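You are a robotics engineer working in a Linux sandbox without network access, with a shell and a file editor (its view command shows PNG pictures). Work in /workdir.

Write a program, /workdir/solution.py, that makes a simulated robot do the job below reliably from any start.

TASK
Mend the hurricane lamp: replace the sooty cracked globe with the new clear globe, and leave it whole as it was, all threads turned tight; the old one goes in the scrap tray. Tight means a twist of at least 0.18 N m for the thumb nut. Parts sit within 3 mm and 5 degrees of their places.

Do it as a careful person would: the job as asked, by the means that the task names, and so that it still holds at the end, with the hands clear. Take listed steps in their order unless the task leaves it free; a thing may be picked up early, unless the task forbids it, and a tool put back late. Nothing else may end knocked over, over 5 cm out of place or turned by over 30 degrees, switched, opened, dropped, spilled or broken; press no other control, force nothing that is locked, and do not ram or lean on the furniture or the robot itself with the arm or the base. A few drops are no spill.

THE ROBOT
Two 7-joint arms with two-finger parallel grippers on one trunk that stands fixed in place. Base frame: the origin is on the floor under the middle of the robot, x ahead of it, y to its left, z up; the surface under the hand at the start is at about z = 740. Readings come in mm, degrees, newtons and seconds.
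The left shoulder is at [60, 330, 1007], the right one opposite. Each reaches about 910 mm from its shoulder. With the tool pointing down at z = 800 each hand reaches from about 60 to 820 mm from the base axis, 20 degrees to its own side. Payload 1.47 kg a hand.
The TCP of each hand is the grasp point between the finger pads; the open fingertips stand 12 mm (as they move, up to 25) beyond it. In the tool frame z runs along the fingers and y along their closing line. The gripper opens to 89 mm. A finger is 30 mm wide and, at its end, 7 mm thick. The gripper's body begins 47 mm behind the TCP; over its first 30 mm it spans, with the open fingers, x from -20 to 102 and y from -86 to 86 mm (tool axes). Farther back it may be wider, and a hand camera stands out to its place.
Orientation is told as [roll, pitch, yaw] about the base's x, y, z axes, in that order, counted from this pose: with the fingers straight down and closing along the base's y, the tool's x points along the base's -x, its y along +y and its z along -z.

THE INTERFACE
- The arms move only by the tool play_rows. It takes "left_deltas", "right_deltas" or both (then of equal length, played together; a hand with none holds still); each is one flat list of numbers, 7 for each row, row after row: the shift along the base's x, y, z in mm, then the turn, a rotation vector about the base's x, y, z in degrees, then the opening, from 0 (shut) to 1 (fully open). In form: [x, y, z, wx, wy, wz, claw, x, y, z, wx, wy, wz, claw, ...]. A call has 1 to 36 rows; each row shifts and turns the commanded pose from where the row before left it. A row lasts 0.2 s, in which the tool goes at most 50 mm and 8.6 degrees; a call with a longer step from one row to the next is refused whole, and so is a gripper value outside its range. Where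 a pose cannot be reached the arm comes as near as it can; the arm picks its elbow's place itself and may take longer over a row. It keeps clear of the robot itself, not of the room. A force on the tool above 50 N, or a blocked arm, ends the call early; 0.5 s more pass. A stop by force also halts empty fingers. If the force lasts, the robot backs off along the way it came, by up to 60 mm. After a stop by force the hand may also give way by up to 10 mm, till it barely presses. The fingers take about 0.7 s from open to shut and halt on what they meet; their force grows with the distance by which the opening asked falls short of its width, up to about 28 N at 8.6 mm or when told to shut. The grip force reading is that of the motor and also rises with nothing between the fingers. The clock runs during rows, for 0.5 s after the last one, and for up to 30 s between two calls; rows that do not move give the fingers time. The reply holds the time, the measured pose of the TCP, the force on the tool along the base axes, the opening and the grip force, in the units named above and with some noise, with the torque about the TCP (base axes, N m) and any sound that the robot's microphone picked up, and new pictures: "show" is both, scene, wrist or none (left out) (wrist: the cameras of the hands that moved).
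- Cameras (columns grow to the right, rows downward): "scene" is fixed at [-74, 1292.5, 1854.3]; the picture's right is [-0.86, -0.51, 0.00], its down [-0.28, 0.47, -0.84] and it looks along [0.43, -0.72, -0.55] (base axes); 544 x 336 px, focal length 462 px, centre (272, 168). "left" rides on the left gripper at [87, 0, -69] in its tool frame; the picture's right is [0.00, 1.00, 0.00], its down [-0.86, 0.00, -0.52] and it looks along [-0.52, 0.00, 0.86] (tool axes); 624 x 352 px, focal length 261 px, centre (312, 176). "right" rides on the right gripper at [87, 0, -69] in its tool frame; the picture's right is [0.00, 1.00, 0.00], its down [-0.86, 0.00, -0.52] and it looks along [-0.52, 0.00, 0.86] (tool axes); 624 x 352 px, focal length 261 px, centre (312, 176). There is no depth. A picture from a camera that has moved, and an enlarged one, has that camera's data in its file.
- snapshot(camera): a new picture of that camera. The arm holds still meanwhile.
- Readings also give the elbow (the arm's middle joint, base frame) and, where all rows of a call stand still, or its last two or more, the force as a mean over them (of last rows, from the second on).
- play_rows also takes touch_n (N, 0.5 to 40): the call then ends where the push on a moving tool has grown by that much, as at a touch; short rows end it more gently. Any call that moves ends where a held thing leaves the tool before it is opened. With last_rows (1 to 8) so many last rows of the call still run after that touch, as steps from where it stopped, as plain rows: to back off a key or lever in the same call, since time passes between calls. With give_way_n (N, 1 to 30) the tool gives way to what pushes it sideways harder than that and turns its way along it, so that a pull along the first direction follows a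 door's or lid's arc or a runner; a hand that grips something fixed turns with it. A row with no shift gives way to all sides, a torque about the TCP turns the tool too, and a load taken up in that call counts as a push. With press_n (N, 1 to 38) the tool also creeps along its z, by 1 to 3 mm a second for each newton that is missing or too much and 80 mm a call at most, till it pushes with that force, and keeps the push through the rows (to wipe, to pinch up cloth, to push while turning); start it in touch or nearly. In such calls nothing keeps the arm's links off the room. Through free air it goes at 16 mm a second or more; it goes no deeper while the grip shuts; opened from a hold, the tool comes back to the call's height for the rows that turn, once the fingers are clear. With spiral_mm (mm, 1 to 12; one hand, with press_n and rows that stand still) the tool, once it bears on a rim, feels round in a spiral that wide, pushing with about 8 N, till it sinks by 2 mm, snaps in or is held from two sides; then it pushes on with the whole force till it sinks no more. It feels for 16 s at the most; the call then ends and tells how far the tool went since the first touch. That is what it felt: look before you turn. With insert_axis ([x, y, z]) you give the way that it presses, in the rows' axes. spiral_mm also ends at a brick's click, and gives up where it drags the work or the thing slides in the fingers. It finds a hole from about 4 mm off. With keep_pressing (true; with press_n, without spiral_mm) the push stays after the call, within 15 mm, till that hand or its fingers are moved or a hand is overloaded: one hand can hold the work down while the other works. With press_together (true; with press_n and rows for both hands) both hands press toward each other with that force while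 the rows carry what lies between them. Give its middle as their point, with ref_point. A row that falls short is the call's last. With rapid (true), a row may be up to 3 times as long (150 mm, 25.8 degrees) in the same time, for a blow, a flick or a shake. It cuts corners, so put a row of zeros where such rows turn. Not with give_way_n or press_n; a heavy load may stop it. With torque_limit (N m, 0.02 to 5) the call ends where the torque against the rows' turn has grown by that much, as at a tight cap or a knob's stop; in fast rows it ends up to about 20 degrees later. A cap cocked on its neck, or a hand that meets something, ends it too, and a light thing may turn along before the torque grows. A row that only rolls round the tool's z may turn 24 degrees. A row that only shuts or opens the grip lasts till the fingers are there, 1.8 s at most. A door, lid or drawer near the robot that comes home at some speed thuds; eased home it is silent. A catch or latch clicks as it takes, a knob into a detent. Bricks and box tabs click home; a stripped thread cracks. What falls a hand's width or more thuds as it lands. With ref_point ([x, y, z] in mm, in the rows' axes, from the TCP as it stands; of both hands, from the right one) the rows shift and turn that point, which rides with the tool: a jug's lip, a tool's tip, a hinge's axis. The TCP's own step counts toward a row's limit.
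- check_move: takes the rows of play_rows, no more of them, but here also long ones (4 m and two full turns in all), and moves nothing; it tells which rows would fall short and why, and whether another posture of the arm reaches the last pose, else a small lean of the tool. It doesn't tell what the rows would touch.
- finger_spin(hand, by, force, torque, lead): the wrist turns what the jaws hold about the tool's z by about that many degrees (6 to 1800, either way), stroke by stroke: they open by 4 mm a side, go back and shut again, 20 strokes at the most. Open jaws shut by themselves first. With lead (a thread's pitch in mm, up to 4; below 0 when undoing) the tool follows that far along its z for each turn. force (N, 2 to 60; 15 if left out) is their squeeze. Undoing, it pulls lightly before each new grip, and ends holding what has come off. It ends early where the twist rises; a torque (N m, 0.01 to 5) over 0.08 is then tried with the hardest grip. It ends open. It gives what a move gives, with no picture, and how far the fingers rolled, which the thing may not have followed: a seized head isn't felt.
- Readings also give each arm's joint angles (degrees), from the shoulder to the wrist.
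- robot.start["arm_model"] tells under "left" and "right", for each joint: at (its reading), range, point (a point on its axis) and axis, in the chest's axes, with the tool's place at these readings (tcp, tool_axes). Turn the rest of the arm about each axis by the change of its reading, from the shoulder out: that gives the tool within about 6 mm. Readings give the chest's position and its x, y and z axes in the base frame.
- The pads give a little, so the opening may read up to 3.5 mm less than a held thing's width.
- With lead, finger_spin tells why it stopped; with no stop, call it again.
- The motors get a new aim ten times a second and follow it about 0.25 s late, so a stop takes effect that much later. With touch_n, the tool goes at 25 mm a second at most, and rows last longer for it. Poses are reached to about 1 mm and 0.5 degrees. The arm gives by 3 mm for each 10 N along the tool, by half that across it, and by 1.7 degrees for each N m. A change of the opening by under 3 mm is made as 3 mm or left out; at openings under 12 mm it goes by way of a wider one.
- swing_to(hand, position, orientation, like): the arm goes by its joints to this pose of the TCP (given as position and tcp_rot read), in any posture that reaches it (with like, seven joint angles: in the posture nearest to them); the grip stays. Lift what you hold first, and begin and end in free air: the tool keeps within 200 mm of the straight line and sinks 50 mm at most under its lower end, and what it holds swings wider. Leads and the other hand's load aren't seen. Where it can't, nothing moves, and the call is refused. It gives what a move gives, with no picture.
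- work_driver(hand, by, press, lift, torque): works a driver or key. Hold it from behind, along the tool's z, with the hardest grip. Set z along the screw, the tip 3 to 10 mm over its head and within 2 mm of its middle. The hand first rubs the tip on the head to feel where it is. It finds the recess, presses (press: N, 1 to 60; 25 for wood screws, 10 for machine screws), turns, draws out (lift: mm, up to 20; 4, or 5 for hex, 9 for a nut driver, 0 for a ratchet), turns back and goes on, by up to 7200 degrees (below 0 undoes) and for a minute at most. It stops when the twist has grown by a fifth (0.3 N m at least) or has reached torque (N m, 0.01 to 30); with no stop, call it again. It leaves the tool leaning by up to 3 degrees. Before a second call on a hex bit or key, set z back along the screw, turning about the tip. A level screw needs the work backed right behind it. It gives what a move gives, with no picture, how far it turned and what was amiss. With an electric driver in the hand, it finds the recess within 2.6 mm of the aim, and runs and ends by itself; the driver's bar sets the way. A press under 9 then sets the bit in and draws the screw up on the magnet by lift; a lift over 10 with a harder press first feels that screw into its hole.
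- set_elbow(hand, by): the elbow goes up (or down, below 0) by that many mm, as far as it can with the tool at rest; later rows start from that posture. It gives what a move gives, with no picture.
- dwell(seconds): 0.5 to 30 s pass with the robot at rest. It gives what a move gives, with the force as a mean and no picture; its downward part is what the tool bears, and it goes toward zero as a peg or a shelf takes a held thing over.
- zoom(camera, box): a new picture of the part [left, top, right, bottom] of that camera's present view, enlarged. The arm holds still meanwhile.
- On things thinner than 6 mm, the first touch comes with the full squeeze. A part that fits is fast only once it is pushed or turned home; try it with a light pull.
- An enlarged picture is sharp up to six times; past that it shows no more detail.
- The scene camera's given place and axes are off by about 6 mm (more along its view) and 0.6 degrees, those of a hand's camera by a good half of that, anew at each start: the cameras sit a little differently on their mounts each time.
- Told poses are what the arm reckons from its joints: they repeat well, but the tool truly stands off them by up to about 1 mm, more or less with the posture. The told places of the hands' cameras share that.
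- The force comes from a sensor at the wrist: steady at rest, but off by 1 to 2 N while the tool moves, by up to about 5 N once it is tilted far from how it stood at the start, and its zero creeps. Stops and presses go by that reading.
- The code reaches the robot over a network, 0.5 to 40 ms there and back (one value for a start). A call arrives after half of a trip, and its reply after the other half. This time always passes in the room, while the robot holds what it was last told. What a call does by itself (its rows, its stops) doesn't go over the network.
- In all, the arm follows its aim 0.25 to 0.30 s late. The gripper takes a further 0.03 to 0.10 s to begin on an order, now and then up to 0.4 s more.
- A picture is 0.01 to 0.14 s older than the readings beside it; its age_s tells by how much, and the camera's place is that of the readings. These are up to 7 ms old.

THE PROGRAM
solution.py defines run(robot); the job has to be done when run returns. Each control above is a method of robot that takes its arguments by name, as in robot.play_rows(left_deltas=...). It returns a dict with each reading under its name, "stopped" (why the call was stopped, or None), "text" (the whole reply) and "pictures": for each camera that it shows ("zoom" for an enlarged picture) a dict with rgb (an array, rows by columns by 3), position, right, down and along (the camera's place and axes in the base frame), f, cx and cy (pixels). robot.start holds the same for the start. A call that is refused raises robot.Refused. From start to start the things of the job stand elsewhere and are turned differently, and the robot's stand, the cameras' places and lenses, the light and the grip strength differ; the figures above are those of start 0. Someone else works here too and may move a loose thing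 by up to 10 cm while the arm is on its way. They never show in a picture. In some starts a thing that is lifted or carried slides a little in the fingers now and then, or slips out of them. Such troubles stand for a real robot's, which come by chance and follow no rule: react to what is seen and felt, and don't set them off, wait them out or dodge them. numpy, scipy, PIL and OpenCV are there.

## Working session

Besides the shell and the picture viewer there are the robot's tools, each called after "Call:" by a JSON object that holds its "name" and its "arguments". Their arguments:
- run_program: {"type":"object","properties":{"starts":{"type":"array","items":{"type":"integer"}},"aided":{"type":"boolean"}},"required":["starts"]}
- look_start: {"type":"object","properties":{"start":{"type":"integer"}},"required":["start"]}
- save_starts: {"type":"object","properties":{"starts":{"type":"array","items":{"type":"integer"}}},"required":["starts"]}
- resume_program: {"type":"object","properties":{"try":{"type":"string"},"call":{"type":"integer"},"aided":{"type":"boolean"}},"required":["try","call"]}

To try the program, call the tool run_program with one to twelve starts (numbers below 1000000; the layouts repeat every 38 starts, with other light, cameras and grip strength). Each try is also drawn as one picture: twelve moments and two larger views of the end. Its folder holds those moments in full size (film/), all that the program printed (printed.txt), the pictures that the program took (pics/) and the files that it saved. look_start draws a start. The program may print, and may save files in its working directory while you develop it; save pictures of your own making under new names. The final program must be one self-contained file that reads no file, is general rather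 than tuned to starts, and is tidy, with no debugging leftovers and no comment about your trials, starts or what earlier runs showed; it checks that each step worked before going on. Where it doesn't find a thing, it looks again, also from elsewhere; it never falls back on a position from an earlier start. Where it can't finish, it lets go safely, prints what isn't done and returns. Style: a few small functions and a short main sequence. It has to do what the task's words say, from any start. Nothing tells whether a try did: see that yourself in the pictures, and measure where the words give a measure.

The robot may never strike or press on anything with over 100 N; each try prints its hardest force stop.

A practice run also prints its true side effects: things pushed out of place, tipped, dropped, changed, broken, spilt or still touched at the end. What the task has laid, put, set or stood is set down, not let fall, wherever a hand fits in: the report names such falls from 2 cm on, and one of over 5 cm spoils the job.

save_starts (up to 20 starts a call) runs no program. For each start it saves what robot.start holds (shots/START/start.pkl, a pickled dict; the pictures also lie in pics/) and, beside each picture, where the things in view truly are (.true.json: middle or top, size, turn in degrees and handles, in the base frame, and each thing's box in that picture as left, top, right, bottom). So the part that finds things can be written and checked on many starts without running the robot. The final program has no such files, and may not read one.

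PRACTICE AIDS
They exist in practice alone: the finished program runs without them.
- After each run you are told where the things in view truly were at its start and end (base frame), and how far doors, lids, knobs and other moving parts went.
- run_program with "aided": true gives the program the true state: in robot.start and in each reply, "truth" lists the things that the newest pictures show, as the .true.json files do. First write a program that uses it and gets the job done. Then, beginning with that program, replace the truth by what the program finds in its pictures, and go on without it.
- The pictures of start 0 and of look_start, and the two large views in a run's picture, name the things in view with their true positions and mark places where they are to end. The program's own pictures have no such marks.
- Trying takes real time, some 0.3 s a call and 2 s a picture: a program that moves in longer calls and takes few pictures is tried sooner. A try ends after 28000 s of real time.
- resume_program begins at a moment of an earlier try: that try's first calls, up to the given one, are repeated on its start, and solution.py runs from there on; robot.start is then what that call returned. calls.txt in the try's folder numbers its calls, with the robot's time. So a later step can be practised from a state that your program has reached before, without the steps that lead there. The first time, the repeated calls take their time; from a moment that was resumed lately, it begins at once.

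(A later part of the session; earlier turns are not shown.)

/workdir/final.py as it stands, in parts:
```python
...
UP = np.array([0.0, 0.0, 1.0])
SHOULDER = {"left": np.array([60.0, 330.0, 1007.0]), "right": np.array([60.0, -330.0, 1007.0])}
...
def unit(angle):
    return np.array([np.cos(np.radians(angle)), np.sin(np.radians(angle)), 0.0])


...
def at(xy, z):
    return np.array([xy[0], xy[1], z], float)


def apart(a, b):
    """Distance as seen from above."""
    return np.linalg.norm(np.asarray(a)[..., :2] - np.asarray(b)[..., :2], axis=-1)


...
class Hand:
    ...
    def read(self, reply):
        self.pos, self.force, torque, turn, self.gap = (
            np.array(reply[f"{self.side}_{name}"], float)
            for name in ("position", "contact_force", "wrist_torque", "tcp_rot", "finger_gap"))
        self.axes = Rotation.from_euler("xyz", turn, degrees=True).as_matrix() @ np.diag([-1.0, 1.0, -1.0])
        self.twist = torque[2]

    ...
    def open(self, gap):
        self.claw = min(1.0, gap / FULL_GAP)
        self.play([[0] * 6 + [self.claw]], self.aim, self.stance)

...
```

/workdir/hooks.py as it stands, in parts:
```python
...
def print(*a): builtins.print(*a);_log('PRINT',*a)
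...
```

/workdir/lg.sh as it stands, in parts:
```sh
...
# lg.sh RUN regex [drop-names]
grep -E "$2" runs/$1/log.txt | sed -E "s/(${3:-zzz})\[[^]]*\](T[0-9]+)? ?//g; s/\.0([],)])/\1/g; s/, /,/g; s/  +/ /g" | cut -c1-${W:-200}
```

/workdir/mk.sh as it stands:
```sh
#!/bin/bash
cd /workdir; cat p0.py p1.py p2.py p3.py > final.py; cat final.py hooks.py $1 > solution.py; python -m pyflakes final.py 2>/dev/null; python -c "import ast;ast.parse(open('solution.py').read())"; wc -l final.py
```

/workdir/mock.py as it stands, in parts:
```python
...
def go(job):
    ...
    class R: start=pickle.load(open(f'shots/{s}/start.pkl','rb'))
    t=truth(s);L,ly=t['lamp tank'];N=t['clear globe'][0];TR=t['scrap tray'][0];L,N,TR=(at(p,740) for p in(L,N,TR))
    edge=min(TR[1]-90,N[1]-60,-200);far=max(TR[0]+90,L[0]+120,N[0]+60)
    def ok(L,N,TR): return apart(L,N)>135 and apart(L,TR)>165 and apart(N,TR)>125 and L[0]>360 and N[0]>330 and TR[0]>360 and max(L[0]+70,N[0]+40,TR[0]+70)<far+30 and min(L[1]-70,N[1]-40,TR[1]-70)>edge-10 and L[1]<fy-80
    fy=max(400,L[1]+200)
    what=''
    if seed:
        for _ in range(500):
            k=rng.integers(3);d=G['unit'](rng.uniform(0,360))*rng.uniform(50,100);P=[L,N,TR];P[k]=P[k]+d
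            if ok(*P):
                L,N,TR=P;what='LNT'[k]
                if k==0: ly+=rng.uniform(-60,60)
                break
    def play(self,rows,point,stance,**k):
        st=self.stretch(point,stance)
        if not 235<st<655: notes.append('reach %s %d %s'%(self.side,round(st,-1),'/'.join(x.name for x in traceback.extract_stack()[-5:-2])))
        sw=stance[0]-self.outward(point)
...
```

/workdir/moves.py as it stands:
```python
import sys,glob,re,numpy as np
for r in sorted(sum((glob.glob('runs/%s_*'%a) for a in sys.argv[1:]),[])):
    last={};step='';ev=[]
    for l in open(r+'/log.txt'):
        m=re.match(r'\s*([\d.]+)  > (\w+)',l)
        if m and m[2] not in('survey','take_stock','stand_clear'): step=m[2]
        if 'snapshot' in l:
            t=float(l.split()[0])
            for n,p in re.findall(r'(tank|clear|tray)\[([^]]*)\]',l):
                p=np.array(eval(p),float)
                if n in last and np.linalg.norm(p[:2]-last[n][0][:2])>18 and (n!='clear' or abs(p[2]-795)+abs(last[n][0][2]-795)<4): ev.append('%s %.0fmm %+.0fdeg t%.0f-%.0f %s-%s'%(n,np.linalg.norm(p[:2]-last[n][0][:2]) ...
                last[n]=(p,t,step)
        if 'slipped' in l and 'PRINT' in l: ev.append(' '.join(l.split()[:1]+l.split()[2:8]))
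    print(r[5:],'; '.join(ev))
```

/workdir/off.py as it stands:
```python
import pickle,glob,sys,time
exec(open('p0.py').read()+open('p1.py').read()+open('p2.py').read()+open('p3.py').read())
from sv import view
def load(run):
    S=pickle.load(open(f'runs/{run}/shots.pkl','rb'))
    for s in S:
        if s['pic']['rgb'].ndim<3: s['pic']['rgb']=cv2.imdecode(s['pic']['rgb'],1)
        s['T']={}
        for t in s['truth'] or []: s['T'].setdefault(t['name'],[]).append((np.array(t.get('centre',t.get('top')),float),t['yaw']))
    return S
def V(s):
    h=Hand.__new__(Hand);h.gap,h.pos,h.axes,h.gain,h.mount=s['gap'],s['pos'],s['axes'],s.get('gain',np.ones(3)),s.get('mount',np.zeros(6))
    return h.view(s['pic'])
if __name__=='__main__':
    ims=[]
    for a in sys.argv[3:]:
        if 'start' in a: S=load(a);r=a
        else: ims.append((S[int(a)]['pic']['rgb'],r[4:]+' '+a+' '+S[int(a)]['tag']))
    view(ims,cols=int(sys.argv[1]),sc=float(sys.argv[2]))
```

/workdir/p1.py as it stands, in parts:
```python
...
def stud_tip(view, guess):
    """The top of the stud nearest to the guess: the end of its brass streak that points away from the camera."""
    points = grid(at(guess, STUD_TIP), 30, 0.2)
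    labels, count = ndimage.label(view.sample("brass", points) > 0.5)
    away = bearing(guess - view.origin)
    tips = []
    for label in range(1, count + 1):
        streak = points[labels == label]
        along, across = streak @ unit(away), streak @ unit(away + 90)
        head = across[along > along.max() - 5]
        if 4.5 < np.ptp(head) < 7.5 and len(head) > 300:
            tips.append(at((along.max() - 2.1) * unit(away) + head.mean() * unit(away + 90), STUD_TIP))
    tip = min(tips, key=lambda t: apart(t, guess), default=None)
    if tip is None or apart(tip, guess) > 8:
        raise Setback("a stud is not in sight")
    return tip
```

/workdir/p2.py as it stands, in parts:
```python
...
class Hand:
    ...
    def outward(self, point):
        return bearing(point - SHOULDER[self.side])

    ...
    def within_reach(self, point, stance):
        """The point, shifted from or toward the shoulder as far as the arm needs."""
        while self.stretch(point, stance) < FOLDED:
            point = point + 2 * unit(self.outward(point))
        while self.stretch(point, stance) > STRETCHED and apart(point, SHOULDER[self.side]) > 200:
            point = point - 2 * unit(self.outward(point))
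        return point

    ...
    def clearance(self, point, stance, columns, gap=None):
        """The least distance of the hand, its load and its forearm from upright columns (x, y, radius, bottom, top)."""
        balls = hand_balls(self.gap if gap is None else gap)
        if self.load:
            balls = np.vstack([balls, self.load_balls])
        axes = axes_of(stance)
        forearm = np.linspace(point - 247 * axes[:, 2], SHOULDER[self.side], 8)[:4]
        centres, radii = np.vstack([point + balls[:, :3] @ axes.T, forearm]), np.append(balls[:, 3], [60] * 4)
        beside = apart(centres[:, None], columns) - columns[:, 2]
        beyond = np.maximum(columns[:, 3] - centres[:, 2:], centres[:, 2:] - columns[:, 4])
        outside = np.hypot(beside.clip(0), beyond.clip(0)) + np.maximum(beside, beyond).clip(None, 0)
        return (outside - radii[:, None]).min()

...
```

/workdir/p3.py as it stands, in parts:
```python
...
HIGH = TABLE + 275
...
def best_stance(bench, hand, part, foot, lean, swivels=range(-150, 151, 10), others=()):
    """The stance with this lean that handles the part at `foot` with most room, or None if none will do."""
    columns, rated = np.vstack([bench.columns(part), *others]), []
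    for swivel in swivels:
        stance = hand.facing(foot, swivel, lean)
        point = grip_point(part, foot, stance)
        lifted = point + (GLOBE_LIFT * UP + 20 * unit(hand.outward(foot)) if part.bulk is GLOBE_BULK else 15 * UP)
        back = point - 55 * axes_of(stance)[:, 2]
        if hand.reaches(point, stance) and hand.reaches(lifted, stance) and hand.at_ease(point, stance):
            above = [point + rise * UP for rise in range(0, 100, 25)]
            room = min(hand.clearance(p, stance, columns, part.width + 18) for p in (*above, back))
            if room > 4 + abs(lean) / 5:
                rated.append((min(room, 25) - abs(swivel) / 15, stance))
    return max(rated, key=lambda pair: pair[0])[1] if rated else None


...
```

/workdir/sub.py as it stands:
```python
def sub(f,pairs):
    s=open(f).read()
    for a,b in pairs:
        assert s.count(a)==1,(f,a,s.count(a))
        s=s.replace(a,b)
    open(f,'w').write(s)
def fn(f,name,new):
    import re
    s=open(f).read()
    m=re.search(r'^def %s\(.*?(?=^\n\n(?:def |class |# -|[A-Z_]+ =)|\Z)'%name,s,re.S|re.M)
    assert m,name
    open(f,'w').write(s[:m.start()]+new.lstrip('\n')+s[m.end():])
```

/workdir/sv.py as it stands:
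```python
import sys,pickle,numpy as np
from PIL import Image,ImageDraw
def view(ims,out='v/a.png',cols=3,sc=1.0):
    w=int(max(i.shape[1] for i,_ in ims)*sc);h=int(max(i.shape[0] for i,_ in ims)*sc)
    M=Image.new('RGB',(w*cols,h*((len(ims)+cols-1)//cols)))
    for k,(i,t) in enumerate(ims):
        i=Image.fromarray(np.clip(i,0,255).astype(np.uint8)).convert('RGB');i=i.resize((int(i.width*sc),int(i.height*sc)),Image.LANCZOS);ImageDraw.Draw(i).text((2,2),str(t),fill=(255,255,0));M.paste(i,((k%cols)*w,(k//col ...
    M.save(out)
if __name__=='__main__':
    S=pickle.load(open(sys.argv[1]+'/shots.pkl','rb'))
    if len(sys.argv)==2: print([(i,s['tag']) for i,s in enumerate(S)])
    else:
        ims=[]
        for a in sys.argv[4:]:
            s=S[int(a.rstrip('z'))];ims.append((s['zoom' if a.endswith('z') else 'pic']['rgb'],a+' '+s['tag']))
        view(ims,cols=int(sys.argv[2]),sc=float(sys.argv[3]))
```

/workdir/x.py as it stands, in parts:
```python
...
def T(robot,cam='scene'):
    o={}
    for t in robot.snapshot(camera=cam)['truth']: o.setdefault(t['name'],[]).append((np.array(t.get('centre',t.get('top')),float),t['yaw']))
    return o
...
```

Call:
{"name": "run_program", "arguments": {"starts": [45,102,112,81,41,76,77,78,80,84,86,87], "aided": true}}

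```text
start 45: the program ran to its end; ended at 888 s after 577 calls; force stops 0; side effects: none; picture: runs/036_start45/film.png
truly, at the start (base frame, mm): lamp tank middle [398.0, 123.0, 831.0], turned -94.0 degrees; clear globe middle [397.0, -43.0, 795.0], turned 18.0 degrees; lamp crown middle [398.0, 123.0, 934.0], turned -94.0 degrees; thumb nut middle [402.0, 191.0, 918.0], turned -94.0 degrees; thumb nut middle [393.0, 55.0, 918.0], turned -94.0 degrees; sooty cracked globe middle [398.0, 123.0, 851.0], turned -94.0 degrees; scrap tray top [646.0, -149.0, 744.0], turned -89.0 degrees; scrap tray middle [646.0, -149.0, 752.0], turned -89.0 degrees
truly, at the end (base frame, mm): lamp tank middle [403.0, 124.0, 831.0], turned -96.0 degrees; clear globe middle [403.0, 125.0, 851.0], turned 13.0 degrees; lamp crown middle [403.0, 124.0, 934.0], turned -96.0 degrees; thumb nut middle [410.0, 192.0, 918.0], turned 31.0 degrees; thumb nut middle [395.0, 57.0, 918.0], turned 31.0 degrees; sooty cracked globe middle [646.0, -150.0, 799.0], turned -131.0 degrees; scrap tray top [646.0, -149.0, 744.0], turned -89.0 degrees; perch ring middle [565.0, 470.0, 746.0], turned -90.0 degrees
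The lamp is mended.

start 102: the program ran to its end; ended at 890 s after 572 calls; force stops 0; side effects: none; picture: runs/036_start102/film.png
truly, at the start (base frame, mm): lamp tank middle [588.0, 301.0, 831.0], turned -114.0 degrees; clear globe middle [547.0, -67.0, 795.0], turned 11.0 degrees; lamp crown middle [588.0, 301.0, 934.0], turned -114.0 degrees; thumb nut middle [615.0, 363.0, 918.0], turned -114.0 degrees; thumb nut middle [561.0, 238.0, 918.0], turned -114.0 degrees; sooty cracked globe middle [588.0, 301.0, 851.0], turned -114.0 degrees; scrap tray top [749.0, -53.0, 744.0], turned -93.0 degrees
truly, at the end (base frame, mm): lamp tank middle [590.0, 302.0, 831.0], turned -117.0 degrees; clear globe middle [590.0, 303.0, 851.0], turned 72.0 degrees; lamp crown middle [590.0, 302.0, 934.0], turned -117.0 degrees; thumb nut middle [621.0, 362.0, 918.0], turned 3.0 degrees; thumb nut middle [559.0, 241.0, 918.0], turned 38.0 degrees; sooty cracked globe middle [747.0, -55.0, 799.0], turned -178.0 degrees
The lamp is mended.

start 112: the program ran to its end; ended at 970 s after 623 calls; force stops 0; side effects: none; picture: runs/036_start112/film.png
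truly, at the start (base frame, mm): lamp tank middle [611.0, 227.0, 831.0], turned -135.0 degrees; clear globe middle [545.0, -8.0, 795.0], turned -21.0 degrees; lamp crown middle [611.0, 227.0, 934.0], turned -135.0 degrees; thumb nut middle [659.0, 276.0, 918.0], turned -135.0 degrees; thumb nut middle [563.0, 179.0, 918.0], turned -135.0 degrees; sooty cracked globe middle [611.0, 227.0, 851.0], turned -135.0 degrees; scrap tray top [696.0, -58.0, 744.0], turned -87.0 degrees; scrap tray middle [696.0, -58.0, 752.0], turned -87.0 degrees
truly, at the end (base frame, mm): lamp tank middle [610.0, 221.0, 831.0], turned -138.0 degrees; clear globe middle [610.0, 221.0, 851.0], turned 19.0 degrees; lamp crown middle [609.0, 221.0, 934.0], turned -138.0 degrees; thumb nut middle [660.0, 267.0, 918.0], turned -9.0 degrees; thumb nut middle [559.0, 176.0, 918.0], turned -11.0 degrees; sooty cracked globe middle [696.0, -60.0, 799.0], turned -173.0 degrees; perch ring middle [615.0, 570.0, 746.0], turned -90.0 degrees
fit crown: the crown hangs badly in the fingers
The lamp is mended.

start 81: the program ran to its end; ended at 1249 s after 756 calls; force stops 0; side effects: none; picture: runs/036_start81/film.png
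truly, at the start (base frame, mm): lamp tank middle [613.0, 201.0, 831.0], turned -35.0 degrees; clear globe middle [600.0, -54.0, 795.0], turned -53.0 degrees; lamp crown middle [613.0, 201.0, 934.0], turned -35.0 degrees; thumb nut middle [557.0, 240.0, 918.0], turned -35.0 degrees; thumb nut middle [669.0, 162.0, 918.0], turned -35.0 degrees; sooty cracked globe middle [613.0, 201.0, 851.0], turned -35.0 degrees; scrap tray top [835.0, -129.0, 744.0], turned -87.0 degrees
truly, at the end (base frame, mm): lamp tank middle [624.0, 224.0, 831.0], turned -22.0 degrees; clear globe middle [625.0, 225.0, 851.0], turned -27.0 degrees; lamp crown middle [624.0, 224.0, 934.0], turned -22.0 degrees; thumb nut middle [561.0, 249.0, 918.0], turned 113.0 degrees; thumb nut middle [687.0, 199.0, 918.0], turned 105.0 degrees; sooty cracked globe middle [845.0, -129.0, 799.0], turned -14.0 degrees; scrap tray top [835.0, -129.0, 744.0], turned -87.0 degrees
remove nut: the thumb nut slipped out of the fingers
start nut: there is no free way
start nut: there is no free way
start nut: the thumb nut is not where it was
The lamp is mended.

start 41: the program ran to its end; ended at 958 s after 602 calls; force stops 0; side effects: none; picture: runs/036_start41/film.png
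truly, at the start (base frame, mm): lamp tank middle [513.0, 157.0, 831.0], turned -129.0 degrees; clear globe middle [378.0, -26.0, 795.0], turned 63.0 degrees; lamp crown middle [513.0, 157.0, 934.0], turned -129.0 degrees; thumb nut middle [556.0, 210.0, 918.0], turned -129.0 degrees; thumb nut middle [469.0, 105.0, 918.0], turned -129.0 degrees; sooty cracked globe middle [513.0, 157.0, 851.0], turned -129.0 degrees; scrap tray top [603.0, -135.0, 744.0], turned -148.0 degrees; scrap tray middle [603.0, -135.0, 752.0], turned -148.0 degrees; perch ring middle [565.0, 470.0, 746.0], turned -90.0 degrees
truly, at the end (base frame, mm): lamp tank middle [514.0, 146.0, 831.0], turned -132.0 degrees; clear globe middle [513.0, 145.0, 851.0], turned 115.0 degrees; lamp crown middle [514.0, 146.0, 934.0], turned -132.0 degrees; thumb nut middle [559.0, 197.0, 918.0], turned 132.0 degrees; thumb nut middle [469.0, 95.0, 918.0], turned -53.0 degrees; sooty cracked globe middle [602.0, -140.0, 799.0], turned 174.0 degrees; scrap tray top [603.0, -135.0, 744.0], turned -148.0 degrees; perch ring middle [565.0, 470.0, 746.0], turned -90.0 degrees; feeder dish middle [555.0, 710.0, 800.0], turned -90.0 degrees
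start nut: the thumb nut is not where it was
The lamp is mended.

start 76: the program ran to its end; ended at 1017 s after 651 calls; force stops 0; side effects: none; picture: runs/036_start76/film.png
truly, at the start (base frame, mm): lamp tank middle [490.0, 167.0, 831.0], turned -62.0 degrees; clear globe middle [505.0, 8.0, 795.0], turned -102.0 degrees; lamp crown middle [490.0, 167.0, 934.0], turned -62.0 degrees; thumb nut middle [458.0, 227.0, 918.0], turned -62.0 degrees; thumb nut middle [521.0, 107.0, 918.0], turned -62.0 degrees; sooty cracked globe middle [490.0, 167.0, 851.0], turned -62.0 degrees; scrap tray top [722.0, -61.0, 744.0], turned -85.0 degrees
truly, at the end (base frame, mm): lamp tank middle [494.0, 160.0, 831.0], turned -62.0 degrees; clear globe middle [494.0, 159.0, 851.0], turned -96.0 degrees; lamp crown middle [494.0, 159.0, 934.0], turned -62.0 degrees; thumb nut middle [461.0, 220.0, 918.0], turned 48.0 degrees; thumb nut middle [526.0, 100.0, 918.0], turned 62.0 degrees; sooty cracked globe middle [716.0, -63.0, 799.0], turned -125.0 degrees; scrap tray top [722.0, -61.0, 744.0], turned -85.0 degrees
remove nut: the thumb nut slipped out of the fingers
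start nut: a stud is not in sight
The lamp is mended.

start 77: the program ran to its end; ended at 895 s after 581 calls; force stops 0; side effects: none; picture: runs/036_start77/film.png
truly, at the start (base frame, mm): lamp tank middle [596.0, 248.0, 831.0], turned -40.0 degrees; clear globe middle [415.0, 76.0, 795.0], turned 170.0 degrees; lamp crown middle [596.0, 248.0, 934.0], turned -40.0 degrees; thumb nut middle [544.0, 292.0, 918.0], turned -40.0 degrees; thumb nut middle [647.0, 204.0, 918.0], turned -40.0 degrees; sooty cracked globe middle [596.0, 248.0, 851.0], turned -40.0 degrees; scrap tray top [684.0, -8.0, 744.0], turned 163.0 degrees; scrap tray middle [684.0, -8.0, 752.0], turned 163.0 degrees
truly, at the end (base frame, mm): lamp tank middle [595.0, 247.0, 831.0], turned -38.0 degrees; clear globe middle [595.0, 247.0, 851.0], turned -164.0 degrees; lamp crown middle [595.0, 248.0, 934.0], turned -38.0 degrees; thumb nut middle [541.0, 289.0, 918.0], turned 88.0 degrees; thumb nut middle [648.0, 205.0, 918.0], turned 87.0 degrees; sooty cracked globe middle [684.0, -6.0, 799.0], turned -57.0 degrees
The lamp is mended.

start 78: the program ran to its end; ended at 879 s after 564 calls; force stops 0; side effects: none; picture: runs/036_start78/film.png
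truly, at the start (base frame, mm): lamp tank middle [584.0, 201.0, 831.0], turned -71.0 degrees; clear globe middle [544.0, -197.0, 795.0], turned 33.0 degrees; lamp crown middle [584.0, 201.0, 934.0], turned -71.0 degrees; thumb nut middle [562.0, 265.0, 918.0], turned -71.0 degrees; thumb nut middle [607.0, 136.0, 918.0], turned -71.0 degrees; sooty cracked globe middle [584.0, 201.0, 851.0], turned -71.0 degrees; scrap tray top [522.0, -14.0, 744.0], turned -103.0 degrees; scrap tray middle [522.0, -14.0, 752.0], turned -103.0 degrees
truly, at the end (base frame, mm): lamp tank middle [579.0, 203.0, 831.0], turned -65.0 degrees; clear globe middle [578.0, 202.0, 851.0], turned 50.0 degrees; lamp crown middle [579.0, 203.0, 934.0], turned -65.0 degrees; thumb nut middle [550.0, 265.0, 918.0], turned 81.0 degrees; thumb nut middle [607.0, 141.0, 918.0], turned 69.0 degrees; sooty cracked globe middle [523.0, -15.0, 799.0], turned -81.0 degrees; scrap tray top [522.0, -14.0, 744.0], turned -103.0 degrees; perch ring middle [565.0, 470.0, 746.0], turned -90.0 degrees; feeder dish middle [555.0, 710.0, 800.0], turned -90.0 degrees
The lamp is mended.

start 80: the program ran to its end; ended at 918 s after 583 calls; force stops 0; side effects: none; picture: runs/036_start80/film.png
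truly, at the start (base frame, mm): lamp tank middle [585.0, 116.0, 831.0], turned -110.0 degrees; clear globe middle [536.0, -64.0, 795.0], turned 174.0 degrees; lamp crown middle [585.0, 116.0, 934.0], turned -110.0 degrees; thumb nut middle [609.0, 180.0, 918.0], turned -110.0 degrees; thumb nut middle [562.0, 52.0, 918.0], turned -110.0 degrees; sooty cracked globe middle [585.0, 116.0, 851.0], turned -110.0 degrees; scrap tray top [681.0, -167.0, 744.0], turned -9.0 degrees
truly, at the end (base frame, mm): lamp tank middle [587.0, 109.0, 831.0], turned -114.0 degrees; clear globe middle [586.0, 108.0, 851.0], turned 142.0 degrees; lamp crown middle [587.0, 109.0, 934.0], turned -114.0 degrees; thumb nut middle [614.0, 171.0, 918.0], turned 11.0 degrees; thumb nut middle [559.0, 47.0, 918.0], turned 10.0 degrees; sooty cracked globe middle [684.0, -164.0, 799.0], turned -129.0 degrees; scrap tray top [681.0, -167.0, 744.0], turned -9.0 degrees
The lamp is mended.

start 84: the program ran to its end; ended at 906 s after 579 calls; force stops 0; side effects: none; picture: runs/036_start84/film.png
truly, at the start (base frame, mm): lamp tank middle [497.0, 8.0, 831.0], turned -107.0 degrees; clear globe middle [728.0, 89.0, 795.0], turned -143.0 degrees; lamp crown middle [497.0, 8.0, 934.0], turned -107.0 degrees; thumb nut middle [518.0, 73.0, 918.0], turned -107.0 degrees; thumb nut middle [477.0, -57.0, 918.0], turned -107.0 degrees; sooty cracked globe middle [497.0, 8.0, 851.0], turned -107.0 degrees; scrap tray top [760.0, -145.0, 744.0], turned -76.0 degrees
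truly, at the end (base frame, mm): lamp tank middle [501.0, 6.0, 831.0], turned -109.0 degrees; clear globe middle [502.0, 6.0, 851.0], turned 167.0 degrees; lamp crown middle [501.0, 6.0, 934.0], turned -109.0 degrees; thumb nut middle [523.0, 70.0, 918.0], turned 15.0 degrees; thumb nut middle [478.0, -59.0, 918.0], turned 141.0 degrees; sooty cracked globe middle [762.0, -151.0, 799.0], turned -127.0 degrees; scrap tray top [760.0, -145.0, 744.0], turned -76.0 degrees
The lamp is mended.

start 86: the program ran to its end; ended at 916 s after 581 calls; force stops 0; side effects: none; picture: runs/036_start86/film.png
truly, at the start (base frame, mm): lamp tank middle [671.0, 214.0, 831.0], turned -107.0 degrees; clear globe middle [569.0, 37.0, 795.0], turned 75.0 degrees; lamp crown middle [671.0, 214.0, 934.0], turned -107.0 degrees; thumb nut middle [691.0, 279.0, 918.0], turned -107.0 degrees; thumb nut middle [652.0, 148.0, 918.0], turned -107.0 degrees; sooty cracked globe middle [671.0, 214.0, 851.0], turned -107.0 degrees; scrap tray top [785.0, 3.0, 744.0], turned -81.0 degrees
truly, at the end (base frame, mm): lamp tank middle [673.0, 217.0, 831.0], turned -110.0 degrees; clear globe middle [674.0, 217.0, 851.0], turned 131.0 degrees; lamp crown middle [673.0, 217.0, 934.0], turned -110.0 degrees; thumb nut middle [696.0, 281.0, 918.0], turned 38.0 degrees; thumb nut middle [650.0, 153.0, 918.0], turned 137.0 degrees; sooty cracked globe middle [785.0, 2.0, 799.0], turned -180.0 degrees; scrap tray top [785.0, 3.0, 744.0], turned -81.0 degrees
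The lamp is mended.

start 87: the program ran to its end; ended at 901 s after 565 calls; force stops 0; side effects: none; picture: runs/036_start87/film.png
truly, at the start (base frame, mm): lamp tank middle [644.0, 119.0, 831.0], turned -114.0 degrees; clear globe middle [637.0, -75.0, 795.0], turned 126.0 degrees; lamp crown middle [644.0, 119.0, 934.0], turned -114.0 degrees; thumb nut middle [672.0, 181.0, 918.0], turned -114.0 degrees; thumb nut middle [616.0, 57.0, 918.0], turned -114.0 degrees; sooty cracked globe middle [644.0, 119.0, 851.0], turned -114.0 degrees; scrap tray top [788.0, -123.0, 744.0], turned -87.0 degrees
truly, at the end (base frame, mm): lamp tank middle [649.0, 115.0, 831.0], turned -118.0 degrees; clear globe middle [649.0, 115.0, 851.0], turned -175.0 degrees; lamp crown middle [649.0, 115.0, 934.0], turned -118.0 degrees; thumb nut middle [681.0, 175.0, 918.0], turned 30.0 degrees; thumb nut middle [617.0, 55.0, 918.0], turned 17.0 degrees; sooty cracked globe middle [787.0, -130.0, 799.0], turned -133.0 degrees
The lamp is mended.
```

```bash
cd /workdir && cat > tw.py <<'E'
import sys,glob,re
for r in sorted(glob.glob('runs/%s_*'%sys.argv[1])):
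    L=open(r+'/log.txt').read().split('> tighten_nut')[1:]
    for seg in L:
        seg=seg.split('> finish')[0]
        g=re.findall(r'grasp L.*tw (\S+) gap (\S+)',seg);t=re.findall(r'roll L -4 .*F \[(.*?),(.*?),.*tw (\S+) gap (\S+)',seg)
        if not t: continue
        print(r[9:],'idle',g[-1][0],'n',len(t),' '.join('%.2f'%float(x[2]) for x in t[-10:]),'gap',t[-1][3],'F',t[-1][0],t[-1][1])
E
python tw.py 036
```

```text
start102 idle -0.03 n 12 0.08 0.03 0.00 0.12 0.13 0.17 0.15 0.32 0.36 0.38 gap 23.4 F 0.8  -2.3
start102 idle 0 n 12 0.04 -0.01 -0.06 0.10 0.14 0.21 0.23 0.28 0.28 0.30 gap 24.1 F 0.2  -1.1
start112 idle -0.02 n 13 0.02 -0.04 0.13 0.15 0.18 0.20 0.25 0.28 0.42 0.28 gap 24.2 F 2.7  -0.6
start112 idle 0.01 n 11 0.05 0.04 0.12 0.12 0.12 0.25 0.24 0.34 0.37 0.40 gap 24.2 F 0.4  2.8
start41 idle -0.01 n 9 0.01 0.04 0.05 0.15 0.18 0.18 0.16 0.23 0.35 gap 24.0 F -0.3  -1.6
start41 idle -0.03 n 7 -0.03 0.14 0.17 0.18 0.23 0.30 0.35 gap 24.0 F -0.9  -0.1
start45 idle -0.01 n 10 0.10 0.05 0.04 -0.02 0.13 0.19 0.18 0.17 0.35 0.31 gap 23.5 F 1.1  -0.8
start45 idle 0.06 n 7 0.12 0.13 0.21 0.24 0.30 0.31 0.34 gap 24.4 F 0.6  0.0
start76 idle 0.04 n 13 0.08 0.04 -0.06 0.18 0.19 0.28 0.19 0.32 0.38 0.43 gap 23.9 F -0.4  -2.2
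start76 idle -0.03 n 8 0.11 0.10 0.17 0.21 0.18 0.29 0.27 0.29 gap 23.9 F 0.6  3.5
start77 idle 0 n 10 0.08 0.06 -0.02 0.05 0.11 0.23 0.19 0.25 0.21 0.30 gap 24.0 F 0.5  -1.1
start77 idle 0 n 12 -0.04 0.09 0.12 0.14 0.19 0.20 0.27 0.34 0.36 0.42 gap 24.0 F 0.5  3.1
start78 idle -0.02 n 13 0.10 0.10 0.05 0.00 -0.06 0.17 0.26 0.25 0.29 0.40 gap 23.9 F -0.5  -2.8
start78 idle -0.02 n 13 0.06 0.06 -0.04 -0.05 0.10 0.20 0.21 0.33 0.36 0.44 gap 23.9 F 2.6  -1.4
start80 idle 0 n 16 0.10 0.13 0.08 -0.01 -0.07 0.26 0.37 0.44 0.48 0.34 gap 24.4 F 0.7  -1.1
start80 idle 0 n 14 0.07 0.04 -0.06 0.18 0.18 0.24 0.30 0.31 0.34 0.28 gap 23.9 F 2.9  0.3
start81 idle 0.08 n 18 0.21 0.16 0.10 0.06 0.03 0.25 0.33 0.29 0.48 0.42 gap 24.3 F 1.8  -3.2
start81 idle 0.07 n 17 0.14 0.19 0.14 0.05 -0.06 0.23 0.35 0.35 0.46 0.36 gap 24.3 F -0.3  2.2
start84 idle -0.01 n 13 0.12 0.11 0.04 -0.01 0.08 0.19 0.29 0.27 0.35 0.38 gap 24.1 F 1.1  -0.2
start84 idle 0.01 n 12 -0.05 0.11 0.08 0.18 0.18 0.29 0.29 0.31 0.38 0.39 gap 24.1 F -1.9  -0.4
start86 idle 0 n 13 0.10 0.01 -0.06 0.13 0.15 0.21 0.27 0.30 0.35 0.40 gap 24.0 F 3.2  -1.4
start86 idle 0.01 n 8 0.09 0.10 0.14 0.18 0.23 0.27 0.30 0.35 gap 24.0 F 1.2  -0.8
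start87 idle 0.01 n 12 0.10 0.09 0.04 -0.06 0.15 0.18 0.22 0.31 0.34 0.38 gap 24.0 F 0.3  0.2
start87 idle 0.01 n 13 -0.06 0.13 0.11 0.14 0.18 0.22 0.27 0.29 0.43 0.39 gap 24.0 F 0.7  3.0
```

```bash
cd /workdir && python - <<'E'
from PIL import Image
im=Image.open('runs/036_start81/film.png');print(im.size);im.crop((0,600,1280,1000)).save('v/b.png')
E
F='s/\.0([],)])/\1/g; s/, /,/g; s/  +/ /g; s/(sooty|clear|tray|crown)\[[^]]*\] ?//g; s/ J \[.*//'; python moves.py 036; echo 81;  awk '/> start_nut/{f=1} f' runs/036_start81/log.txt | grep -E 'PRINT|pinpoint|fetch|tip_nut|edge_st|plan_carry|find (BRASS|NUT_ON)|snapshot|> set_down' | grep -v 'PIC.*tank.*zzz' | sed -E "$F" | cut -c1-150 | awk '/snapshot/{if($0!~/nut/||(n++%4))next}1' | head -40; echo 76; grep -B12 -m1 'PRINT start nut' runs/036_start76/log.txt | sed -E "$F" | cut -c1-150
```

```text
(1280, 1000)
036_start102 
036_start112 
036_start41 
036_start45 
036_start76 315.1 remove nut: the thumb nut slipped
036_start77 
036_start78 
036_start80 
036_start81 211.1 remove nut: the thumb nut slipped; tank 35mm +5deg t716-798 start_nut-start_nut
036_start84 
036_start86 
036_start87 
81
 535.6 > fetch thumb nut
 535.6 plan_carry (L,R) thumb nut [742,128,740] -> (L,[73.5,8,0],[73.5,8,0])
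 535.6 > pinpoint L thumb nut [73.5,8,0]
 537.0 PRINT start nut: there is no free way
 550.3 PIC 48 call 348 snapshot tank[608,192,831,-26] nut[440,251,747,-39] nut[742,121,747,-118]T180 
 556.1 > fetch thumb nut
 556.1 plan_carry (L,R) thumb nut [744,126,740] -> (L,[73.39,4,0],[73.39,4,0])
 556.1 > pinpoint L thumb nut [73.39,4,0]
 562.9 PRINT start nut: there is no free way
 580.7 PIC 52 call 367 snapshot tank[608,192,831,-26] nut[440,251,747,-39] nut[742,121,747,-118]T180 
 586.5 > fetch thumb nut
 586.5 plan_carry (L,R) thumb nut [742,128,740] -> (L,[83.5,4,0],[83.5,4,0])
 586.5 > pinpoint L thumb nut [83.5,4,0]
 608.9 PIC 56 call 379 snapshot tank[608,192,831,-26] nut[440,251,747,-39] nut[742,121,747,-118]T180 
 608.9 find BRASS_BIT [742,128,740] 30 -> ([740,120,740],0,0.957)
 614.9 > set_down L [500,550,740] [36.57,4,0]
 654.0 > tip_nut thumb nut [-53.46,70,0] -25
 672.9 > set_down L [499.52,549.5,740] [-53.46,-25,0]
 689.0 > pinpoint L thumb nut [26.52,0,0]
 704.6 find BRASS_BIT [499.93,549.57,740] 30 -> ([483.93,565.57,740],0,0.827)
 706.2 find BRASS_BIT [483.93,565.57,740] 30 -> ([483.93,565.57,740],0,0.933)
 706.2 > edge_stance thumb nut
 716.2 find NUT_ON_EDGE [483.93,565.57,740] 12 -> ([485.93,565.57,740],128,0.96)
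 716.2 > tip_nut thumb nut [128,0,0] 60
 760.1 > set_down L [460,-110,740] [-147.73,60,0]
 780.1 > pinpoint L thumb nut [-47.69,0,0]
 797.6 PIC 62 call 453 snapshot tank[628,221,831,-21] nut[440,251,747,-39] nut[521,-57,747,-35] 
 797.6 find BRASS_BIT [460.85,-110.31,740] 30 -> ([474.85,-84.31,740],0,0.14)
 797.6 PRINT start nut: the thumb nut is not where it was
 820.2 PIC 66 call 470 snapshot tank[628,221,831,-21] nut[440,251,747,-39] nut[521,-57,747,-35] 
 820.2 > pinpoint L thumb nut [-39.68,0,0]
 840.7 find BRASS_BIT [518,-50,740] 30 -> ([520,-56,740],0,0.92)
 842.6 find BRASS_BIT [517.7,-58.15,740] 30 -> ([515.7,-58.15,740],0,0.912)
 886.8 > pinpoint L thumb nut [-51.08,0,0]
 902.3 PIC 73 call 516 snapshot tank[628,221,831,-19] nut[440,251,747,-39] nut[692,198,923,-95] 
 902.3 find BRASS_BIT [438,256,740] 30 -> ([440,252,740],0,0.917)
 904.1 find BRASS_BIT [439.08,249.63,740] 30 -> ([437.08,251.63,740],0,0.911)
 957.3 PIC 81 call 556 snapshot tank[626,223,831,-20] nut[562,246,923,-77] nut[690,199,923,-96] 
 976.2 > pinpoint L thumb nut [-11.6,0,0]
 983.6 find BRASS_BIT [687.66,201.19,915.33] 12 -> ([687.66,199.19,915.33],0,0.939)
76
 625.5 PIC 54 call 395 snapshot tank[492,162,831,-63] nut[543,309,747,-57] nut[522,102,923,-140] 
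 625.5 find BRASS_BIT [541.65,309.01,740] 30 -> ([543.65,311.01,740],0,0.895)
 625.5 find NUT [543.65,311.01,740] 8 -> ([543.65,308.01,740],0,0.99)
 625.5 PIC 55 call 396 zoom 
 625.5 find NUT [543.65,311.01,740] 18 -> ([542.65,308.01,740],0,0.99)
 625.5 fit_circle gold [542.65,308.01,754] 12.6 -> ([543.88,308.24,754],12.7)
 625.5 > pick L thumb nut [-2.5,0,0] 15
 629.0 creep L [543.88,308.24,767] -> None pos [544.5,308.2,766.1] F [0.7,0.7,0.6] tw 0.01 gap 44.0
 630.0 grasp L thumb nut -> None pos [544.4,308.6,766] F [0.3,0.8,0.5] tw 0.01 gap 25.1
 638.3 PIC 56 call 404 snapshot tank[492,162,831,-63] nut[454,218,953,79]T1 nut[522,102,923,-140] 
 638.3 PIC 57 call 405 zoom 
 638.3 ! stud_tip [451.94,218.52,917] a stud is not in sight
 638.3 PRINT start nut: a stud is not in sight
```

View /workdir/v/b.png

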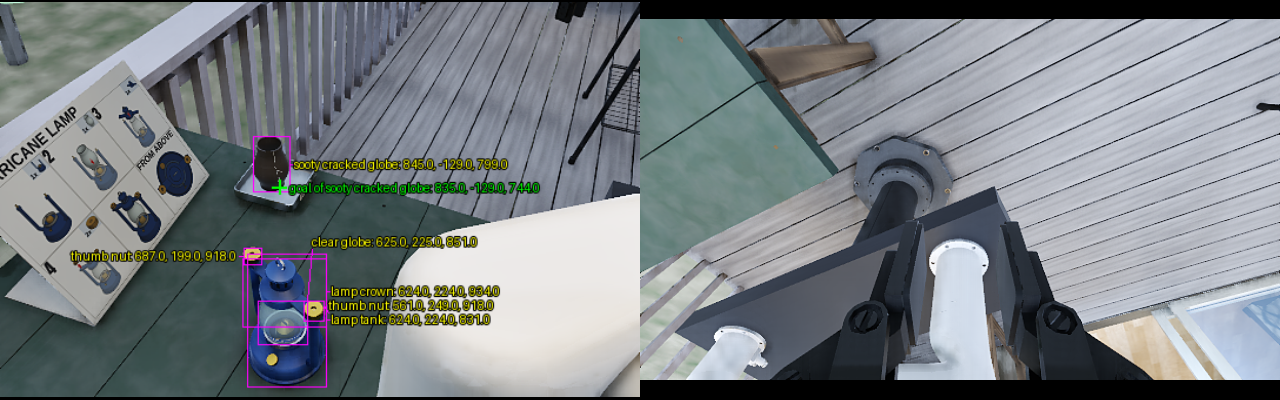

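```bash
cd /workdir && awk '$1>=716 && $1<798' runs/036_start81/log.txt | sed -E 's/\.0([],)])/\1/g; s/, /,/g; s/  +/ /g' | cut -c1-190; awk '$2>715 && $2<799' runs/036_start81/calls.txt | awk '{printf "%s:%s:%s ",$1,$2,substr($4,1,5)}'; ls runs/036_start81/film; python off.py 2 1 036_start76 56 57
```

```text
 716.2 creep L [427.45,534.19,869.69] -> None pos [427.7,534.4,870.9] F [0.9,0.2,-0.5] tw 0.03 gap 43.5 J [-30,-9,1,150,0,23,0]
 716.2 PIC 60 call 424 snapshot tank[608,192,831,-26] clear[608,192,851,-32] crown[608,192,934,-26] nut[440,251,747,-39] nut[487,567,752,-143]T90 sooty[845,-129,799,-14]
 716.2 PIC 61 call 425 zoom 
 716.2 find NUT_ON_EDGE [483.93,565.57,740] 12 -> ([485.93,565.57,740],128,0.96)
 716.2 > tip_nut thumb nut [128,0,0] 60
 731.9 creep L [485.93,565.57,807] -> None pos [484.9,565,806.2] F [0.9,-0.2,-0.1] tw 0.01 gap 43.5 J [-39,17,10,124,-4,39,102]
 731.9 > pick L thumb nut [128,0,0] 30
 735.5 creep L [485.93,565.57,767] -> None pos [485.9,565,766.3] F [0.7,-0.1,-0.2] tw 0.02 gap 43.5 J [-37,22,8,125,-6,33,103]
 736.7 grasp L thumb nut -> None pos [485.8,565,766.2] F [0.9,0,-0.2] tw 0.02 gap 23.5 J [-38,22,8,125,-6,33,103]
 738.1 free_spot L thumb nut 60 -> ([460,-110,740],[-147.73,60,0])
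 760.1 creep L [471.2,-102.92,802.45] -> None pos [472.3,-102.8,801.5] F [0.9,0,-0.8] tw -0.03 gap 23.5 J [0,76,55,64,1,82,-113]
 760.1 > set_down L [460,-110,740] [-147.73,60,0]
 765.8 lower L [471.2,-102.92,767.45] -> -1.45 pos [472.1,-103.3,766] F [-0.1,-1,1.3] tw -0.03 gap 23.5 J [2,79,53,62,0,81,-114]
 780.1 > pinpoint L thumb nut [-47.69,0,0]
 797.6 creep L [460.85,-110.31,802] -> None pos [460.7,-110.5,800.4] F [0.8,0.1,-0.2] tw 0.02 gap 43.5 J [19,42,36,95,-29,53,18]
 797.6 PIC 62 call 453 snapshot tank[628,221,831,-21] clear[629,223,851,-27] crown[628,221,934,-21] nut[440,251,747,-39] nut[521,-57,747,-35] sooty[845,-129,799,-14] tray[835,-129,752,-87]
 797.6 find BRASS_BIT [460.85,-110.31,740] 30 -> ([474.85,-84.31,740],0,0.14)
 797.6 PRINT start nut: the thumb nut is not where it was
 797.6 > stand_clear 
423:716.2:play_ 424:716.2:snaps 425:716.3:zoom 426:718.4:play_ 427:722.4:play_ 428:730.1:play_ 429:731.9:play_ 430:732.7:play_ 431:733.5:play_ 432:735.5:play_ 433:736.7:play_ 434:738.1:play_ 435:742.3:play_ 436:750.1:play_ 437:751.9:play_ 438:755.1:play_ 439:760.1:play_ 440:761.0:play_ 441:765.8:play_ 442:766.8:play_ 443:768.2:play_ 444:770.6:play_ 445:773.1:play_ 446:778.9:play_ 447:780.1:swing 448:781.4:play_ 449:782.6:play_ 450:787.0:play_ 451:795.6:play_ 452:797.6:play_ 453:797.6:snaps 454:798.7:play_ 00_0s.png
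01_45s.png
02_92s.png
03_136s.png
04_194s.png
05_277s.png
06_435s.png
07_596s.png
08_742s.png
09_870s.png
10_1074s.png
11_1249s.png
```

View /workdir/v/a.png

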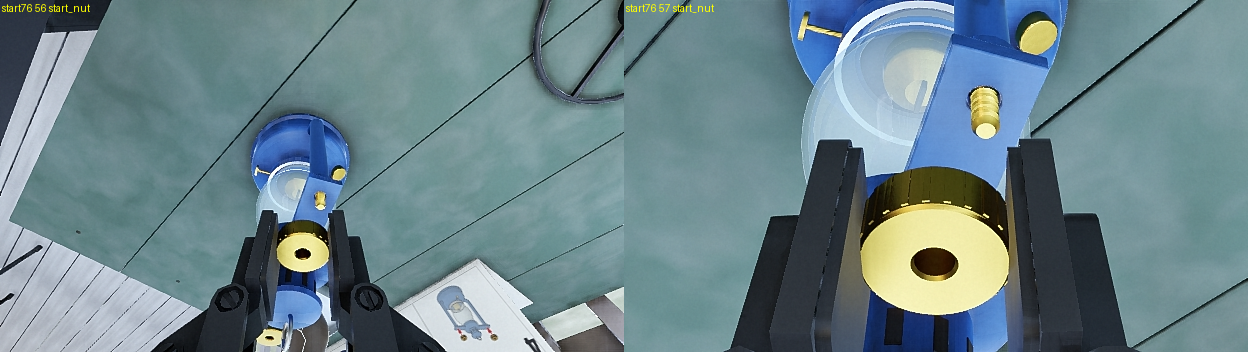

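```bash
cd /workdir && cat > e1.py <<'E'
@experiment
def run(robot):
    t=T(robot);r=robot.dwell(seconds=0.5)
    print({k:[(np.round(a).tolist(),y) for a,y in v] for k,v in t.items() if 'nut' in k or 'tank' in k},r['left_elbow'],r['left_position'],r['left_joint angles'])
    cv2.imwrite('sc.png',robot.snapshot(camera='scene')['pictures']['scene']['rgb'][...,::-1])
E
cat exp.py e1.py > x.py; ./mk.sh x.py
```

```text
1283 final.py
```

Call:
{"name": "resume_program", "arguments": {"try": "runs/036_start81", "call": 442, "aided": true}}

```text
start 81: the program ran to its end; ended at 768 s after 3 calls; force stops 0; side effects: hurr crown is still touched; picture: runs/037_start81/film.png
truly, at the start (base frame, mm): lamp tank middle [613.0, 201.0, 831.0], turned -35.0 degrees; clear globe middle [600.0, -54.0, 795.0], turned -53.0 degrees; lamp crown middle [613.0, 201.0, 934.0], turned -35.0 degrees; thumb nut middle [557.0, 240.0, 918.0], turned -35.0 degrees; thumb nut middle [669.0, 162.0, 918.0], turned -35.0 degrees; sooty cracked globe middle [613.0, 201.0, 851.0], turned -35.0 degrees; scrap tray top [835.0, -129.0, 744.0], turned -87.0 degrees
truly, at the end (base frame, mm): lamp tank middle [612.0, 202.0, 831.0], turned -28.0 degrees; clear globe middle [613.0, 204.0, 851.0], turned -34.0 degrees; lamp crown middle [611.0, 203.0, 935.0], turned -28.0 degrees; thumb nut middle [440.0, 251.0, 747.0], turned -39.0 degrees; thumb nut middle [466.0, -106.0, 747.0], turned -34.0 degrees; sooty cracked globe middle [845.0, -129.0, 799.0], turned -14.0 degrees; scrap tray top [835.0, -129.0, 744.0], turned -87.0 degrees; scrap tray middle [835.0, -129.0, 752.0], turned -87.0 degrees
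{'lamp tank': [([612.0, 202.0, 831.0], -28.0)], 'thumb nut': [([440.0, 251.0, 747.0], -39.0), ([466.0, -106.0, 747.0], -34.0)]} [352.0, 279.2, 1030.0] [472.1, -103.3, 766.0] [1.7, 79.3, 53.0, 61.6, 0.3, 81.4, -114.4]
```

```bash
cd /workdir && python - <<'E'
from sub import *
sub('p3.py',[('''            above = [point + rise * UP for rise in range(0, 100, 25)]
''','''            above = np.linspace(point, hand.within_reach(at(point, HIGH), stance), 9)
''')])
sub('p2.py',[('''        forearm = np.linspace(point - 247 * axes[:, 2], SHOULDER[self.side], 8)[:4]
        centres, radii = np.vstack([point + balls[:, :3] @ axes.T, forearm]), np.append(balls[:, 3], [60] * 4)
''','''        wrist = point - 247 * axes[:, 2]
        sway = 150 * unit(self.outward(wrist) + 90) * (abs(stance[1]) > 20 and stance[2] == 0)
        forearm = np.vstack([np.linspace(wrist, (wrist + SHOULDER[self.side]) / 2 + side * sway, 5) for side in (-1, 0, 1)])
        centres, radii = np.vstack([point + balls[:, :3] @ axes.T, forearm]), np.append(balls[:, 3], [60] * len(forearm))
'''),
('''        """The least distance of the hand, its load and its forearm from upright columns (x, y, radius, bottom, top)."""
''','''        """The least distance of the hand, its load and its forearm from upright columns (x, y, radius, bottom, top).

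        With a leaning tool the elbow may swing out to either side.
        """
''')])
sub('p1.py',[("apart(tip, guess) > 8","apart(tip, guess) > 15")])
E
./mk.sh; export OMP_NUM_THREADS=1 OPENBLAS_NUM_THREADS=1; sed -i 's/k=rng.integers(3);/k=rng.choice([0,1,1,1,2]);/' mock.py; time python mock.py '[0,1,3]'
```

```text
1288 final.py
Still running in the background as job /tmp/bash_jobs.1000/172405983602 (pid 6794).
```

```bash
cat /tmp/bash_jobs.1000/172405983602/stdout /tmp/bash_jobs.1000/172405983602/stderr | cut -c1-260
```

```text
1288 final.py
17 1 L [748. 276.] -149 [492.  81.] [ 415. -109.] ['reach left 690 go/loosen_nuts/leave_nut', 'reach left 690 go/loosen_nuts/turn_nut', 'reach left 690 go/remove_nut/turn_nut', 'reach left 690 go/start_nut/leave_nut', 'reach left 690 go/start_nut/turn_nut', 'r
31 1 N [597.  44.] -96 [410.  -2.] [ 623. -166.] ['FAIL start_nut: the thumb nut is out of reach [lay_nut_flat/fetch/plan_carry]', 'nut [656. 112.]']
34 1 T [417. 201.] -44 [383.  39.] [ 616. -113.] ['FAIL start_nut: there is no free place for the thumb nut [lay_nut_flat/fetch/put_aside/free_spot]', 'nut [588. 152.]']
0 3 L [426. 142.] -92 [505.   8.] [722. -61.] ['FAIL start_nut: there is no free place for the thumb nut [lay_nut_flat/fetch/put_aside/free_spot]', 'nut [524.  87.]']
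10 3 L [752. 191.] -85 [569.  36.] [785.   2.] ['reach left 660 fit_crown/let_go/release', 'reach left 660 fit_crown/tap_home/lower', 'reach left 660 fit_crown/tap_home/settle', 'reach left 660 go/fit_crown/tap_home', 'reach left 660 mapstar/go/fit_crown', 're
29 3 N [590. 159.] -114 [343.  42.] [656. -37.] ['FAIL start_nut: the thumb nut is out of reach [lay_nut_flat/fetch/plan_carry]', 'nut [541. 222.]']
31 3 L [562.  96.] -119 [378. -46.] [ 623. -166.] ['FAIL start_nut: the thumb nut is out of reach [lay_nut_flat/fetch/plan_carry]', 'nut [475.  89.]']
7 of 114 with notes; 5 fail

real	18m51.825s
user	36m57.017s
sys	0m4.855s
```

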